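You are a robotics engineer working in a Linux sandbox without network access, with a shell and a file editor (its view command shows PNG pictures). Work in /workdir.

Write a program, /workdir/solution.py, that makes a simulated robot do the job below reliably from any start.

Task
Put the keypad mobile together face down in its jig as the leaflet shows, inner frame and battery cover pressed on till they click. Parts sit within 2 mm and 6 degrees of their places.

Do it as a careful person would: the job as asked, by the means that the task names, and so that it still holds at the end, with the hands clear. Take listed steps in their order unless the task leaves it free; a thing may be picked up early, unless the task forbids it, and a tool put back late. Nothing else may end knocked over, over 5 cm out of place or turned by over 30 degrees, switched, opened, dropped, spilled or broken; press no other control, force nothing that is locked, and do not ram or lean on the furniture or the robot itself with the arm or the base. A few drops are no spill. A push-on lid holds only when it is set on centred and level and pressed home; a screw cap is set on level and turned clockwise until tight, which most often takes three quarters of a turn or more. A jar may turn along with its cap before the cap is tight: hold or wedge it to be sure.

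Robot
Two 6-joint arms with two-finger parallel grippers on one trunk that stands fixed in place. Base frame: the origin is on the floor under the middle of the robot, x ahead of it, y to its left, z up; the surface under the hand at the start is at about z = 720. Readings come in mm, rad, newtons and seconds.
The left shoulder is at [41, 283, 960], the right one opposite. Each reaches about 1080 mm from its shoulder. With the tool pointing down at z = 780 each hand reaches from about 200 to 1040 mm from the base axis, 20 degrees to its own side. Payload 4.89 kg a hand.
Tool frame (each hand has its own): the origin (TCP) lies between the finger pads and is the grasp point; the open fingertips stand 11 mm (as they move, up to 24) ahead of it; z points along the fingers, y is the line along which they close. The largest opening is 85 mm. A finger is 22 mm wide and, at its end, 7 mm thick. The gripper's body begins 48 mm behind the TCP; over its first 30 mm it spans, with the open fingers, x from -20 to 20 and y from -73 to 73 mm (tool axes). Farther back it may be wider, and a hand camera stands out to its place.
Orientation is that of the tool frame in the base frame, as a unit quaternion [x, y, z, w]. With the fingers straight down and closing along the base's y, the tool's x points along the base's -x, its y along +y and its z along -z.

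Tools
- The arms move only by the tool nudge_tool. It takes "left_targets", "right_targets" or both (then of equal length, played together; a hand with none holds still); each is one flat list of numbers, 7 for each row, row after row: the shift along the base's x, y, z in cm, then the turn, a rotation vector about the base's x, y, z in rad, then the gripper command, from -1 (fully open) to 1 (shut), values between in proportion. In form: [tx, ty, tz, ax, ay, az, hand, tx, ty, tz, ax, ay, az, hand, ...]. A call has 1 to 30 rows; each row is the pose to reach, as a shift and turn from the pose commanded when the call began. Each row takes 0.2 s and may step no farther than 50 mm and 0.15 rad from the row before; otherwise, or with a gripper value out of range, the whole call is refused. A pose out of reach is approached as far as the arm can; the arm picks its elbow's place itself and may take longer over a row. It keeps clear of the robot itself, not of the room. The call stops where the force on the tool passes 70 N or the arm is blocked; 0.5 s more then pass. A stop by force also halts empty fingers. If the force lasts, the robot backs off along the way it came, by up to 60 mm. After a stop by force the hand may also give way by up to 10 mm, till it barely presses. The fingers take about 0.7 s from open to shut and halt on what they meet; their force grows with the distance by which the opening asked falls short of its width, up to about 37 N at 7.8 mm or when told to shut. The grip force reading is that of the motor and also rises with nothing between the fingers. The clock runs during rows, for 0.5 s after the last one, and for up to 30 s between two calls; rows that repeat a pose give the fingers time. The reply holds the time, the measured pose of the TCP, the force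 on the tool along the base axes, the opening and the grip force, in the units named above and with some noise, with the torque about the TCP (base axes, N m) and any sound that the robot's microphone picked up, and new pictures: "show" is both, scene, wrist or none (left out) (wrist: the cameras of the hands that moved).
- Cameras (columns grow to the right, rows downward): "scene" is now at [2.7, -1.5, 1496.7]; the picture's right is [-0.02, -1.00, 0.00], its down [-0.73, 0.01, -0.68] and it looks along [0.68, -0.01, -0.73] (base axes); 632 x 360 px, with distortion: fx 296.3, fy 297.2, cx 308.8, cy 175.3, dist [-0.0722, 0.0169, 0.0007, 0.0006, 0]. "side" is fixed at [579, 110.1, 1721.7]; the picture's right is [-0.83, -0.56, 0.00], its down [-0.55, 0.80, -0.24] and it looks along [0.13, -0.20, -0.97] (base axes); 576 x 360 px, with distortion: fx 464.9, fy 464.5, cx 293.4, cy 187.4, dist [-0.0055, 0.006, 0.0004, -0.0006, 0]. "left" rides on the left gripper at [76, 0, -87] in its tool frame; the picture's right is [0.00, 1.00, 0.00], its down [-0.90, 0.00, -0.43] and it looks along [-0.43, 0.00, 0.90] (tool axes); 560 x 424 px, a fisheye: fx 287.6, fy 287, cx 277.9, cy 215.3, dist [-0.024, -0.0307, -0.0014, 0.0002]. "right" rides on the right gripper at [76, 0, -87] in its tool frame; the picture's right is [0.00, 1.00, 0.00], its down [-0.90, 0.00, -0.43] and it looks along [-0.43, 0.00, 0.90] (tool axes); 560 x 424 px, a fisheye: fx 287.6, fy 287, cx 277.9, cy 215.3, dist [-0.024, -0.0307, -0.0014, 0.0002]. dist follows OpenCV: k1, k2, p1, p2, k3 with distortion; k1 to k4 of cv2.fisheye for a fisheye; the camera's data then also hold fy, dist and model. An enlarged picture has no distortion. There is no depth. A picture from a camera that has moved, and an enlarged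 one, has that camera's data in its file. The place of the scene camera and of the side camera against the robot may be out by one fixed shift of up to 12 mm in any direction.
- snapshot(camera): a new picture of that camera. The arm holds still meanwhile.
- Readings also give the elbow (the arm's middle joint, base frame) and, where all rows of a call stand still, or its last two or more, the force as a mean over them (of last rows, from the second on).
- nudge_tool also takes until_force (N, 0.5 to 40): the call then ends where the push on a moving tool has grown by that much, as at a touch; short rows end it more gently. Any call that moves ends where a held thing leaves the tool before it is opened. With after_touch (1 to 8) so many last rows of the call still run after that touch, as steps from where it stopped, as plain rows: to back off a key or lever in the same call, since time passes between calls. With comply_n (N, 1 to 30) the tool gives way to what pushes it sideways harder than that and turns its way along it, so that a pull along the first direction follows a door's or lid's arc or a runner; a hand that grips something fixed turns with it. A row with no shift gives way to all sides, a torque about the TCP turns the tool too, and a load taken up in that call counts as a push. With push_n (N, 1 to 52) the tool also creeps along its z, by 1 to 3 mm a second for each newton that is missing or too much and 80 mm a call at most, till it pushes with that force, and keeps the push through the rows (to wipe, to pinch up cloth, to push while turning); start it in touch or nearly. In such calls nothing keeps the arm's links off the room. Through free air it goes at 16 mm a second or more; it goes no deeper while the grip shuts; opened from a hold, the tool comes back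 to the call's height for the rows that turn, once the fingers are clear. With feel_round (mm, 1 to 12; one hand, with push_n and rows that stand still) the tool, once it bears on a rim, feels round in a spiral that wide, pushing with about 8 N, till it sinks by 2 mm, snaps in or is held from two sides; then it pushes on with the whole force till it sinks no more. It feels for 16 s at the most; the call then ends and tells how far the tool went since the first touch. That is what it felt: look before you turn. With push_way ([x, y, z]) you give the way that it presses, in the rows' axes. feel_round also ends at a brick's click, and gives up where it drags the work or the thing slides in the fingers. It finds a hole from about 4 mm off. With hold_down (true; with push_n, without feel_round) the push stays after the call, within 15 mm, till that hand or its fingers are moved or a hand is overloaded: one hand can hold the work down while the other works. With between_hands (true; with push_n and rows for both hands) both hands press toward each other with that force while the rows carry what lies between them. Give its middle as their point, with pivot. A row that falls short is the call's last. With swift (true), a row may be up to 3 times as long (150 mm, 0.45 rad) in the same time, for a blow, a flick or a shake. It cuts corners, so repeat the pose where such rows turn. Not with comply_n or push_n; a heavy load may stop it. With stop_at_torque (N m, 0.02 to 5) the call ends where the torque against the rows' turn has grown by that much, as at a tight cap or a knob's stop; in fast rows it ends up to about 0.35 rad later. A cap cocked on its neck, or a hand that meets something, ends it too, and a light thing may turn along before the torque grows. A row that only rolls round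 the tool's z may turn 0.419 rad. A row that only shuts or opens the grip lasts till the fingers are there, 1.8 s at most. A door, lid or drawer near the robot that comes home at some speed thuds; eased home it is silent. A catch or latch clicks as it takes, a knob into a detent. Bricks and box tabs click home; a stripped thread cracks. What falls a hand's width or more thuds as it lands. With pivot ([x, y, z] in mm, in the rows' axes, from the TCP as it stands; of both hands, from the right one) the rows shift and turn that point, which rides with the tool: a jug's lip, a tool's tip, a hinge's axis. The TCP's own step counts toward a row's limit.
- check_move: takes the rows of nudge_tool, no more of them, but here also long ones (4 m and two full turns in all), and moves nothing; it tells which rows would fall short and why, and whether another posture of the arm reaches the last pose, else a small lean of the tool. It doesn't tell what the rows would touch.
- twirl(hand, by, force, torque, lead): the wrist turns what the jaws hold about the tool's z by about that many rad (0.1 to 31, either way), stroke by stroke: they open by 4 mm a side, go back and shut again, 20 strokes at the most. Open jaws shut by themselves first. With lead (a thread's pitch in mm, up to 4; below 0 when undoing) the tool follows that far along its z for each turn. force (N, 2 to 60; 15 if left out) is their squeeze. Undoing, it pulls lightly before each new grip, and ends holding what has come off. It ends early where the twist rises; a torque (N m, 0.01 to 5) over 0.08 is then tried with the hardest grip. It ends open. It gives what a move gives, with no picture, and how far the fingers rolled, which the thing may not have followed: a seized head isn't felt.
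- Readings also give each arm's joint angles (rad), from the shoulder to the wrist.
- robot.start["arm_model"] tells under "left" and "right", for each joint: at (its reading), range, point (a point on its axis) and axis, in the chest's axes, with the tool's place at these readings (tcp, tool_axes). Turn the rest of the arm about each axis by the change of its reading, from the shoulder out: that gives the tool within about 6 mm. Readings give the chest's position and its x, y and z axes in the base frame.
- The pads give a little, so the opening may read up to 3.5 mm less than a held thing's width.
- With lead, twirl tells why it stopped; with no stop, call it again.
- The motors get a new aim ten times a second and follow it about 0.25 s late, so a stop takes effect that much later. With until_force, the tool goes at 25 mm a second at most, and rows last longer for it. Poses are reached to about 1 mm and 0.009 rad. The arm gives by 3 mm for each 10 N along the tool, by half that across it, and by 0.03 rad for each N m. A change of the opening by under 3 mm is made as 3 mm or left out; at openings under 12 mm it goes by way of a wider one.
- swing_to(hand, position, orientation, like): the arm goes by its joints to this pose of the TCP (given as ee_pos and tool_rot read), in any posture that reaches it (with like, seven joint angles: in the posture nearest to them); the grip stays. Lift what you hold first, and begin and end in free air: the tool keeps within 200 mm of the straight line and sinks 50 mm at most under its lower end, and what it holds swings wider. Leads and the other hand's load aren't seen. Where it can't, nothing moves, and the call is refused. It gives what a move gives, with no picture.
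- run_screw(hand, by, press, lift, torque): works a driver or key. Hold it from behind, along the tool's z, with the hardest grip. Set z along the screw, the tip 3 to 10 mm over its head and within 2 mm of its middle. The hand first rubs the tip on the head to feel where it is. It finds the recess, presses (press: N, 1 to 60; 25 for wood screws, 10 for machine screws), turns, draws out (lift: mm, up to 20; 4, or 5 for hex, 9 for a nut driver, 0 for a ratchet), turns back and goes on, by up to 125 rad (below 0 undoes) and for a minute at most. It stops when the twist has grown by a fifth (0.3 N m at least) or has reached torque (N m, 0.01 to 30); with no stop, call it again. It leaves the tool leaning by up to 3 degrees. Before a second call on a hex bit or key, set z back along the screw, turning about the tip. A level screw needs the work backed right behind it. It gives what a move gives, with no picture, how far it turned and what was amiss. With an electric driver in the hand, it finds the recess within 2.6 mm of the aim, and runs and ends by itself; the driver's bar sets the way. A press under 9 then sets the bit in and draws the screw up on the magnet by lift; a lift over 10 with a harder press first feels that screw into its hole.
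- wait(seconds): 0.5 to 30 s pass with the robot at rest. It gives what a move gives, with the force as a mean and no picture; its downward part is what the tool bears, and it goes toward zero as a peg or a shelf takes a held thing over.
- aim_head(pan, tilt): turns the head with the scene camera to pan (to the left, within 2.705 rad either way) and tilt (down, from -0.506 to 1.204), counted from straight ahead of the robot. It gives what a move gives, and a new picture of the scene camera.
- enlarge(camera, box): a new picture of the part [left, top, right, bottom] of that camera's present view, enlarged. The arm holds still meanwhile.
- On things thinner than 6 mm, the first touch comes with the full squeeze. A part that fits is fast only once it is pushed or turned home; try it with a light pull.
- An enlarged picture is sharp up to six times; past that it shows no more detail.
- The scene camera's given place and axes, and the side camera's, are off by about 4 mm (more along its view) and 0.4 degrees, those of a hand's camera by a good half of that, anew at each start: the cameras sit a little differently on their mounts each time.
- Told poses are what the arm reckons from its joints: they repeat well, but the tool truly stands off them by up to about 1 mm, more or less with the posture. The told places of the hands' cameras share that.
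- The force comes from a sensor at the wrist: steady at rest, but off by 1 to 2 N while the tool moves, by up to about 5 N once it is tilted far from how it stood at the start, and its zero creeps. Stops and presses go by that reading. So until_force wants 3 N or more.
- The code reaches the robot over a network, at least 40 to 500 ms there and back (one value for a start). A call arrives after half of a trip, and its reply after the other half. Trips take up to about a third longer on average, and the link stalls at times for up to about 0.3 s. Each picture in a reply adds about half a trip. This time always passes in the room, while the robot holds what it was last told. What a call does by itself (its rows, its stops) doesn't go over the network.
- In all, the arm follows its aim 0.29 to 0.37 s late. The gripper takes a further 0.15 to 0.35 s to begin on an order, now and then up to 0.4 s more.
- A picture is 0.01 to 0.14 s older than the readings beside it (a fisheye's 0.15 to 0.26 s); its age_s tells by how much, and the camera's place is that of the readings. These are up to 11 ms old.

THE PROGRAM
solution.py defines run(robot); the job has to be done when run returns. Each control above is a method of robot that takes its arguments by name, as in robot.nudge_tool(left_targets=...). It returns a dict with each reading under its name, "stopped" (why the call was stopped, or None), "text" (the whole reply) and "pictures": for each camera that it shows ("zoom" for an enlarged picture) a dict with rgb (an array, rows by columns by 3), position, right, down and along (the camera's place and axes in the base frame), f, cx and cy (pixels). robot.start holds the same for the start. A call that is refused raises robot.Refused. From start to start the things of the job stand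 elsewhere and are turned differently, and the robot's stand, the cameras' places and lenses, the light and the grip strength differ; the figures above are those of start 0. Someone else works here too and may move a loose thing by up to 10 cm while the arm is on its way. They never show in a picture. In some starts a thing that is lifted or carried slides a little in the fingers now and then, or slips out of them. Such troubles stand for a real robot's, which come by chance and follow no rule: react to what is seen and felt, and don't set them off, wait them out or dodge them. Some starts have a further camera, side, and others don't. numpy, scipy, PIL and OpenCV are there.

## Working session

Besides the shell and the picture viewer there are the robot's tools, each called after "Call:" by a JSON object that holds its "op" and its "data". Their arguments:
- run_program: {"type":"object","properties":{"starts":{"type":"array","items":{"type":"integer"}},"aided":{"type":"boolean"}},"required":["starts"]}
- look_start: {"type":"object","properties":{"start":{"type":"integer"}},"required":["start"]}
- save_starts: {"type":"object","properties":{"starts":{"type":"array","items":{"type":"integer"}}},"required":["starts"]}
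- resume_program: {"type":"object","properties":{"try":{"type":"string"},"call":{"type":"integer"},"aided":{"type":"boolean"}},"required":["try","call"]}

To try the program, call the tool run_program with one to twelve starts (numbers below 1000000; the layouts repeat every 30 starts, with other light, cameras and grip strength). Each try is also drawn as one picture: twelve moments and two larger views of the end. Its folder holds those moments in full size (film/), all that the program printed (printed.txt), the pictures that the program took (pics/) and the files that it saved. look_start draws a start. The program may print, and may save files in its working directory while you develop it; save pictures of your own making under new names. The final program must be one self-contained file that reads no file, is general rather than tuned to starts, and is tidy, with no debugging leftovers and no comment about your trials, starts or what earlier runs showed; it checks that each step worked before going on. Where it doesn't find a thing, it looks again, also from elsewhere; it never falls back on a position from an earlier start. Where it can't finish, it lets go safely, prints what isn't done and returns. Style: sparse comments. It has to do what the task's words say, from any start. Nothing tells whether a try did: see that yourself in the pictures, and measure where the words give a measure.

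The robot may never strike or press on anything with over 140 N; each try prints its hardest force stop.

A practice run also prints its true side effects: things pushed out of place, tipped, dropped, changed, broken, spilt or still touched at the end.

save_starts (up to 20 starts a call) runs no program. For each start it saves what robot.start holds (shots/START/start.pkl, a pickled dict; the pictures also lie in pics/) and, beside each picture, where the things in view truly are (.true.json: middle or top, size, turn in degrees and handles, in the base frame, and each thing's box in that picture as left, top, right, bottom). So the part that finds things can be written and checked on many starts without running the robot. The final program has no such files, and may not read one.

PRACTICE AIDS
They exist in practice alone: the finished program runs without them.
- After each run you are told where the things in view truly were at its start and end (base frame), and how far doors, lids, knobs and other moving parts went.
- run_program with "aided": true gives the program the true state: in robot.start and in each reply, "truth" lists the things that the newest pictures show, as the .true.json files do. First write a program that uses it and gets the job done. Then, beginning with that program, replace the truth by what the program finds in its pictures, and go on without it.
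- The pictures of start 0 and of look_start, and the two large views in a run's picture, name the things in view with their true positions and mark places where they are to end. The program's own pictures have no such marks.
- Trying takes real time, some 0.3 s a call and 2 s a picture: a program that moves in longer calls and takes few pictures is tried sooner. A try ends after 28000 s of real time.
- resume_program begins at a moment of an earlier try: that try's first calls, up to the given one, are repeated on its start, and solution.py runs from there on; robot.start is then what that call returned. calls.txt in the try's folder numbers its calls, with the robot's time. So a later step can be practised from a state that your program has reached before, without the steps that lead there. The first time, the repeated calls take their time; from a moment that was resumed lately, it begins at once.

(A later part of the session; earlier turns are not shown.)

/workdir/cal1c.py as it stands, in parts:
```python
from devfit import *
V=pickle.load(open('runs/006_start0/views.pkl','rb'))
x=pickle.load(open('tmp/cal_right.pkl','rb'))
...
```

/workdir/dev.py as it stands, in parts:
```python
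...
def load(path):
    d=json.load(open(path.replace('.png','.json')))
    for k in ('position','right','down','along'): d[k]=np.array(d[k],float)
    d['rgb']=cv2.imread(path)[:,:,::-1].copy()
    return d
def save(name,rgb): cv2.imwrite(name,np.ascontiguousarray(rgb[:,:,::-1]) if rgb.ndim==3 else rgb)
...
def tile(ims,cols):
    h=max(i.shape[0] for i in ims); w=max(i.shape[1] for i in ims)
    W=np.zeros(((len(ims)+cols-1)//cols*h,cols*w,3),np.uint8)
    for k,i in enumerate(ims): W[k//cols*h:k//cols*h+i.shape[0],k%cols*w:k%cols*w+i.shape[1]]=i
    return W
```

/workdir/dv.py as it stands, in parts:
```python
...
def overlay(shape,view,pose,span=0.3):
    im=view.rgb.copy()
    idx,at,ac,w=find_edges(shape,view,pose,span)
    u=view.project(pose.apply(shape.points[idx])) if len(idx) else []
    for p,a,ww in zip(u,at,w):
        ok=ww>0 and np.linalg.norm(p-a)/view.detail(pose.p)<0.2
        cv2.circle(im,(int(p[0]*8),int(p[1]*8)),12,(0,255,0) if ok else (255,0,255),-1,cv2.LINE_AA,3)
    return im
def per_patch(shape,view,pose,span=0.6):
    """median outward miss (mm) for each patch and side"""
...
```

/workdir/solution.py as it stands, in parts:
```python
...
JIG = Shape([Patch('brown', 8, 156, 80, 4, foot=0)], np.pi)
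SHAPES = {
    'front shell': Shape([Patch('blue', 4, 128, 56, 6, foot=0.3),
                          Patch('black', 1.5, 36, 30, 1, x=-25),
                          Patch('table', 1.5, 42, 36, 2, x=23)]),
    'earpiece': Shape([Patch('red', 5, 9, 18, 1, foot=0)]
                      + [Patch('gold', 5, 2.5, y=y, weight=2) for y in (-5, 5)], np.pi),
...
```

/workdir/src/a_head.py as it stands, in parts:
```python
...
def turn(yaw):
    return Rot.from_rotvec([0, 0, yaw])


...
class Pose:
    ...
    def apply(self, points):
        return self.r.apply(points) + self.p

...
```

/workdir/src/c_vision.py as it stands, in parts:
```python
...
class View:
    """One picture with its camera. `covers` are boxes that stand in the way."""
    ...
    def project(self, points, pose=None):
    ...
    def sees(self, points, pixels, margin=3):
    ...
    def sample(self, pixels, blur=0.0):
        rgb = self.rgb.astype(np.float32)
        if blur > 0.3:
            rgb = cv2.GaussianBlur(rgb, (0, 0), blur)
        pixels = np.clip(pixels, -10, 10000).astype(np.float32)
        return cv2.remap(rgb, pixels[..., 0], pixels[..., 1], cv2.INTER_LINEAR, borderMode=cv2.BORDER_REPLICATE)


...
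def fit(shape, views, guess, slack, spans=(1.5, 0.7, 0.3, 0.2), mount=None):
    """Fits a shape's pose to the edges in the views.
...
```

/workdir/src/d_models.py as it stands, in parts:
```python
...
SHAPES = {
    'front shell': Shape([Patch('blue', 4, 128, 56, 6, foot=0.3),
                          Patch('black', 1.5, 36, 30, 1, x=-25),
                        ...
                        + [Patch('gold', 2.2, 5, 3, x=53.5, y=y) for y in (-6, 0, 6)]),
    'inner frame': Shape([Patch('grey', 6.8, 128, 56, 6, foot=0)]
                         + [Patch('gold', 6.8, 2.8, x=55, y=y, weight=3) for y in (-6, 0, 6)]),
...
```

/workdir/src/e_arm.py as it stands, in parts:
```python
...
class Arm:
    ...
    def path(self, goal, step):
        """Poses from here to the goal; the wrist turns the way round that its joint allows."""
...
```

View /workdir/tmp/a.png

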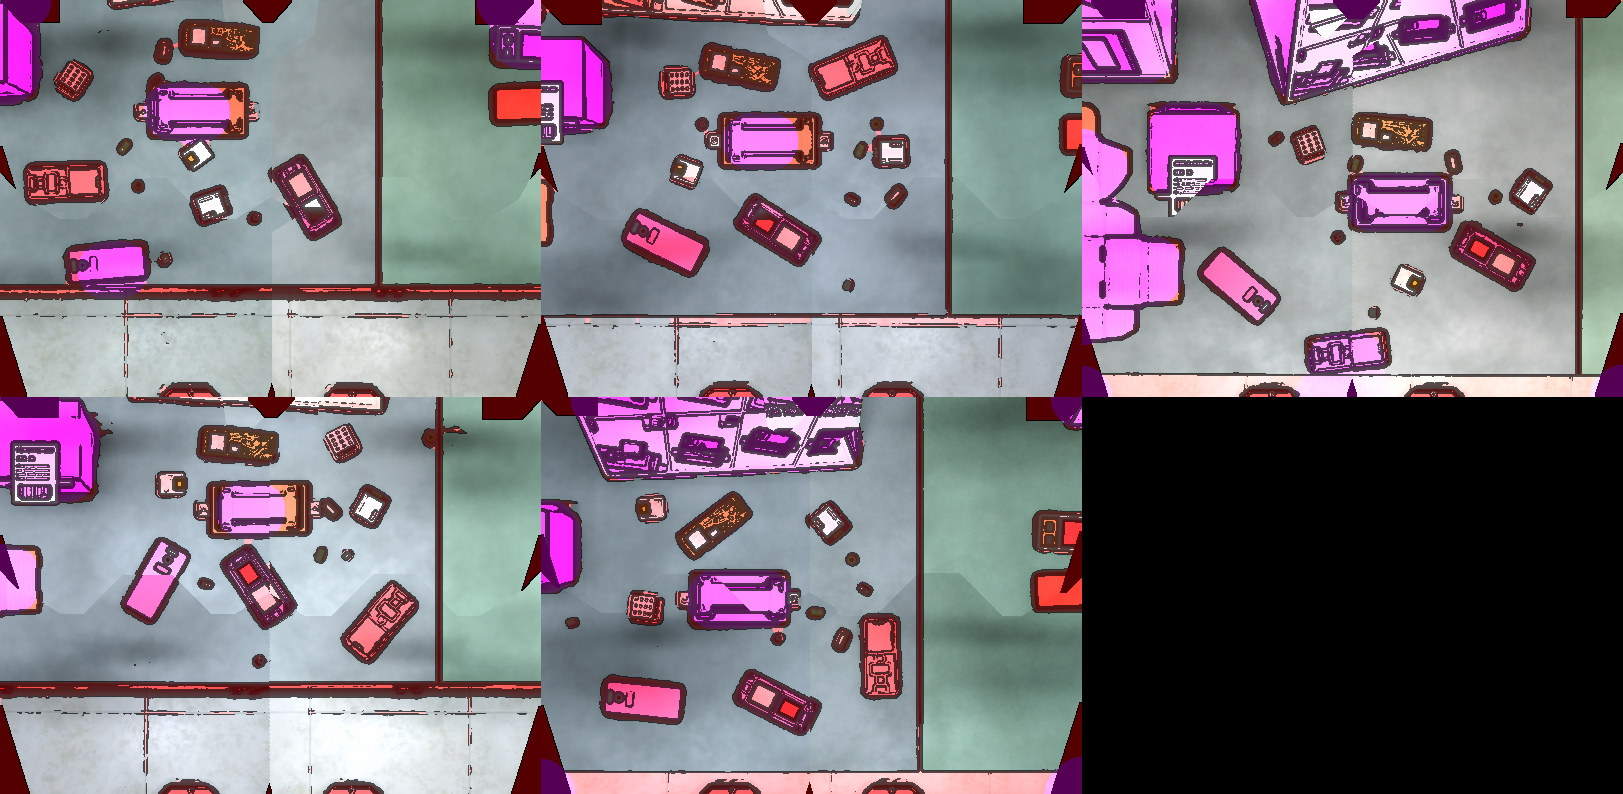

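```bash
cd /workdir; cat > tmp/p1.py <<'E'
import sys; sys.path.insert(0,'/workdir')
from dv import *
np.set_printoptions(precision=2,suppress=True,linewidth=200)
d=pickle.load(open('runs/006_start0/views.pkl','rb'))
out=[]
for n,full,g,z in (('frame','inner frame',Pose([671,188,720],turn(np.radians(8))),8.6),('shell','front shell',Pose([709,-133,720],turn(np.radians(4))),3.4)):
    sh=SHAPES[full]
    keys=[k for k in d if k[0]==n and d[k]]
    V=[View(d[k][0][0]) for k in keys]
    m0=Pose([2.5,.2,-.7],Rot.from_rotvec([.0037,.0009,-.0024])) if n=='shell' else Pose([0,0,0])
    pose,sup,inv,m=fit(sh,V,g,[3,3,3,.003,.003,.03,2,2,2,.003,.003,.003],(3,2,1.5,.7,.4,.3),m0)
    print(n,pose.p,np.degrees(pose.yaw),sup,m.p,m.r.as_rotvec())
    S=12; ys,xs=np.mgrid[-30*S:30*S+1,-66*S:66*S+1]/S
    P=pose.apply(np.stack([xs,ys,0*xs+z],-1).reshape(-1,3)); acc=0; cnt=0
    for k,v in zip(keys,V):
        u=v.project(P); ok=v.sees(P,u).reshape(xs.shape)
        ray=v.pose.p-P; w=((ray[:,2]/np.linalg.norm(ray,axis=1))**30).reshape(xs.shape)*ok
        im=np.log(v.sample(u.reshape(xs.shape+(2,))).mean(2)+5); im=im-cv2.GaussianBlur(im,(0,0),40)
        acc=acc+im*w; cnt=cnt+w
    im=np.clip(140+250*acc/(cnt+1e-9),0,255).astype(np.uint8); im=np.dstack([im]*3)
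    pk={'frame':[(-54.5,9,20),(-40,12,12),(-21.5,16,30),(-3.3,13,13),(32,52,44)],'shell':[(-54,9,18),(-25,42,36),(23,46,40),(55,10,14)]}[n]
    for x,lx,ly in pk:
        cv2.rectangle(im,(int(round((x-lx/2+66)*S)),int(round((30-ly/2)*S))),(int(round((x+lx/2+66)*S)),int(round((30+ly/2)*S))),(255,0,0),1)
    for x in range(-65,66,5): cv2.putText(im,str(x),((x+66)*S-10,14),0,0.4,(255,255,0)); cv2.line(im,((x+66)*S,16),((x+66)*S,22),(255,255,0))
    out.append(im)
save('tmp/a.png',tile(out,1))
E
python tmp/p1.py
```

```text
frame [670.06 188.36 718.49] 7.6213416936494225 0.5764705882352941 [ 0.72 -1.51 -1.49] [ 0. -0.  0.]
shell [ 709.23 -135.    720.74] 3.3887009891954287 0.7687614399023796 [ 2.1   0.3  -1.29] [ 0.  0. -0.]
```

View /workdir/tmp/a.png

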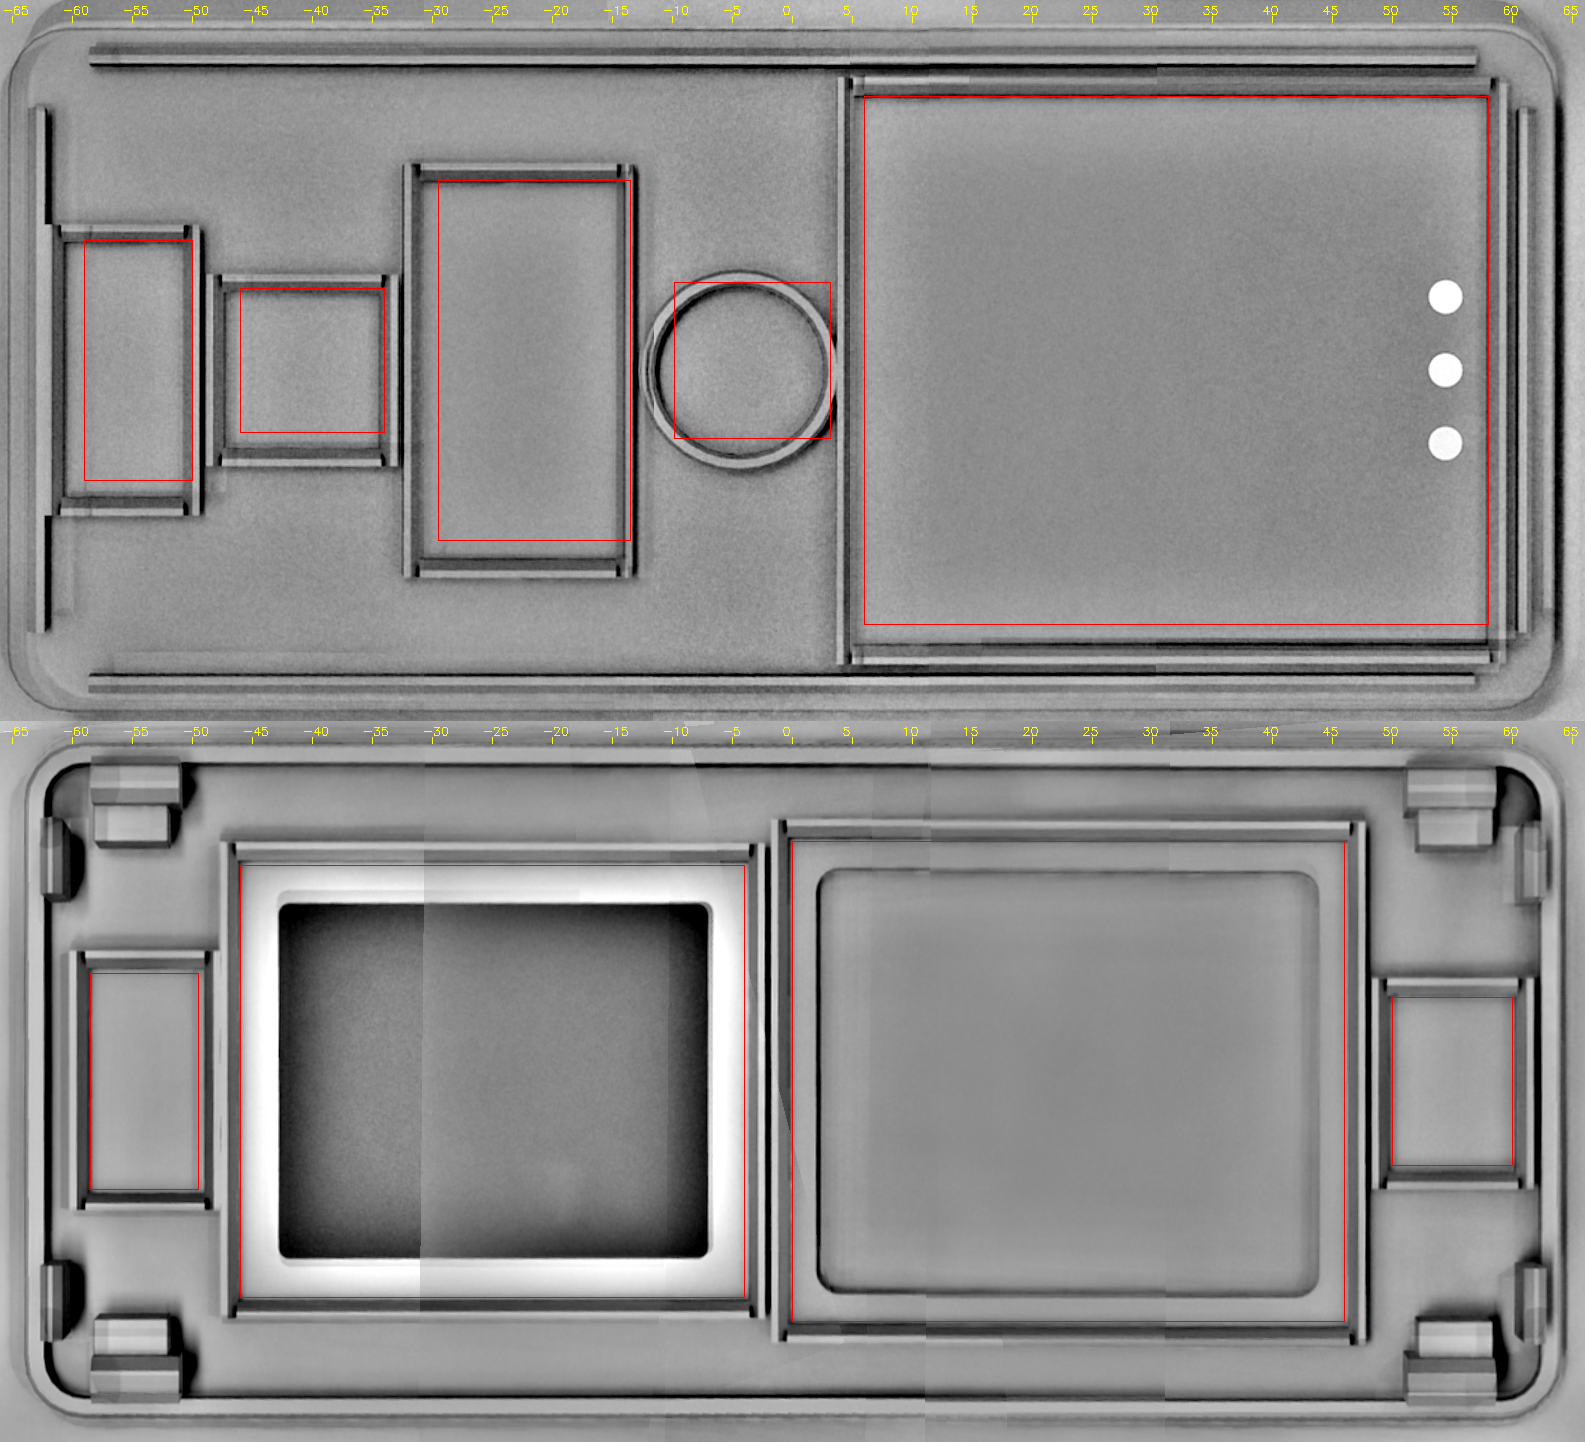

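```bash
cd /workdir; cat > tmp/p1.py <<'E'
import sys; sys.path.insert(0,'/workdir')
from dv import *
np.set_printoptions(precision=2,suppress=True,linewidth=200)
d=pickle.load(open('runs/006_start0/views.pkl','rb'))
C=[View(p) for k in d if k[0]=='jig' for p in d[k][0]]
J,sup,_,m=fit(JIG,C,Pose([790,20,720],turn(np.pi/2)),[3,3,3,.002,.002,.02,2,2,2,.003,.003,.003],(4,2.5,1.5,1,.7,.5),Pose([0,0,0]))
print(J.p,np.degrees(J.yaw),sup,m.p,m.r.as_rotvec()*1000)
sh=SHAPES['inner frame']; g=Pose([671,188,J.p[2]],turn(np.radians(8)))
keys=[k for k in d if k[0]=='frame' and d[k]]
V=[View(d[k][0][0],m) for k in keys]
pose,sup,inv,_=fit(sh,V,g,[3,3,.5,.003,.003,.03],(2,1.5,.7,.4,.3))
print(pose.p,np.degrees(pose.yaw),sup)
for k,v in zip(keys,V): print(k,per_patch(sh,v,pose,1.0))
out=[]
for z in (8.6,):
    S=12; ys,xs=np.mgrid[-30*S:30*S+1,-66*S:66*S+1]/S
    P=pose.apply(np.stack([xs,ys,0*xs+z],-1).reshape(-1,3)); acc=0; cnt=0
    for k,v in zip(keys,V):
        u=v.project(P); ok=v.sees(P,u).reshape(xs.shape)
        ray=v.pose.p-P; w=((ray[:,2]/np.linalg.norm(ray,axis=1))**30).reshape(xs.shape)*ok
        im=np.log(v.sample(u.reshape(xs.shape+(2,))).mean(2)+5); im=im-cv2.GaussianBlur(im,(0,0),40)
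        acc=acc+im*w; cnt=cnt+w
    im=np.clip(140+250*acc/(cnt+1e-9),0,255).astype(np.uint8); im=np.dstack([im]*3)
    for x,lx,ly in [(-54.5,9,20),(-40,12,12),(-21.5,16,30),(-3.3,13,13),(32,52,44),(0,128,56)]:
        cv2.rectangle(im,(int(round((x-lx/2+66)*S)),int(round((30-ly/2)*S))),(int(round((x+lx/2+66)*S)),int(round((30+ly/2)*S))),(255,0,0),1)
    for x in range(-65,66,5): cv2.putText(im,str(x),((x+66)*S-10,14),0,0.4,(255,255,0)); cv2.line(im,((x+66)*S,16),((x+66)*S,22),(255,255,0))
    out.append(im)
out.append(tile([cv2.resize(overlay(sh,V[i],pose),(528,528)) for i in (0,2,5)],3))
save('tmp/a.png',tile(out,1))
E
python tmp/p1.py
```

```text
[788.97  19.77 721.34] 90.09810120542355 0.8963133640552995 [-0.67 -1.45 -0.22] [-2.4   1.17  0.74]
[670.32 188.18 721.84] 7.662287439688617 0.7789179104477612
('frame', -90, -1, 'o') {np.int64(0): array([-0.01,   nan, -0.36,   nan])}
('frame', -90, 1, 'o') {np.int64(0): array([  nan, -0.02, -0.02,   nan]), np.int64(1): array([-0.1 , -0.02, -0.04, -0.08]), np.int64(2): array([-0.09, -0.03, -0.06, -0.06]), np.int64(3): array([-0.09, -0.04, -0.08, -0.05])}
('frame', 0, -1, 'o') {np.int64(0): array([  nan,   nan, -0.04,  0.09])}
('frame', 0, 1, 'o') {np.int64(0): array([  nan, -0.08,  0.05, -0.14]), np.int64(1): array([-0.2 ,  0.06, -0.07, -0.06]), np.int64(2): array([-0.18,  0.05, -0.08, -0.05]), np.int64(3): array([-0.15,  0.03, -0.09, -0.05])}
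('frame', 90, -1, 'o') {np.int64(0): array([-0.14,   nan,   nan,  0.26])}
('frame', 90, 1, 'o') {np.int64(0): array([ nan, 0.1 ,  nan, 0.29]), np.int64(1): array([-0.25,  0.02, -0.49,  0.35]), np.int64(2): array([-0.25,  0.01, -0.49,  0.35]), np.int64(3): array([-0.24, -0.01, -0.5 ,  0.35])}
('frame', 0, -1, 't') {np.int64(0): array([ 0.  ,   nan,  0.01, -0.16])}
('frame', 0, 0, 't') {np.int64(0): array([  nan,   nan, -0.01, -0.18])}
('frame', 0, 1, 't') {np.int64(0): array([  nan, -0.06,  0.1 , -0.27]), np.int64(1): array([-0.07, -0.03, -0.04, -0.07]), np.int64(2): array([-0.07, -0.04, -0.05, -0.06]), np.int64(3): array([-0.06, -0.05, -0.06, -0.05])}
```

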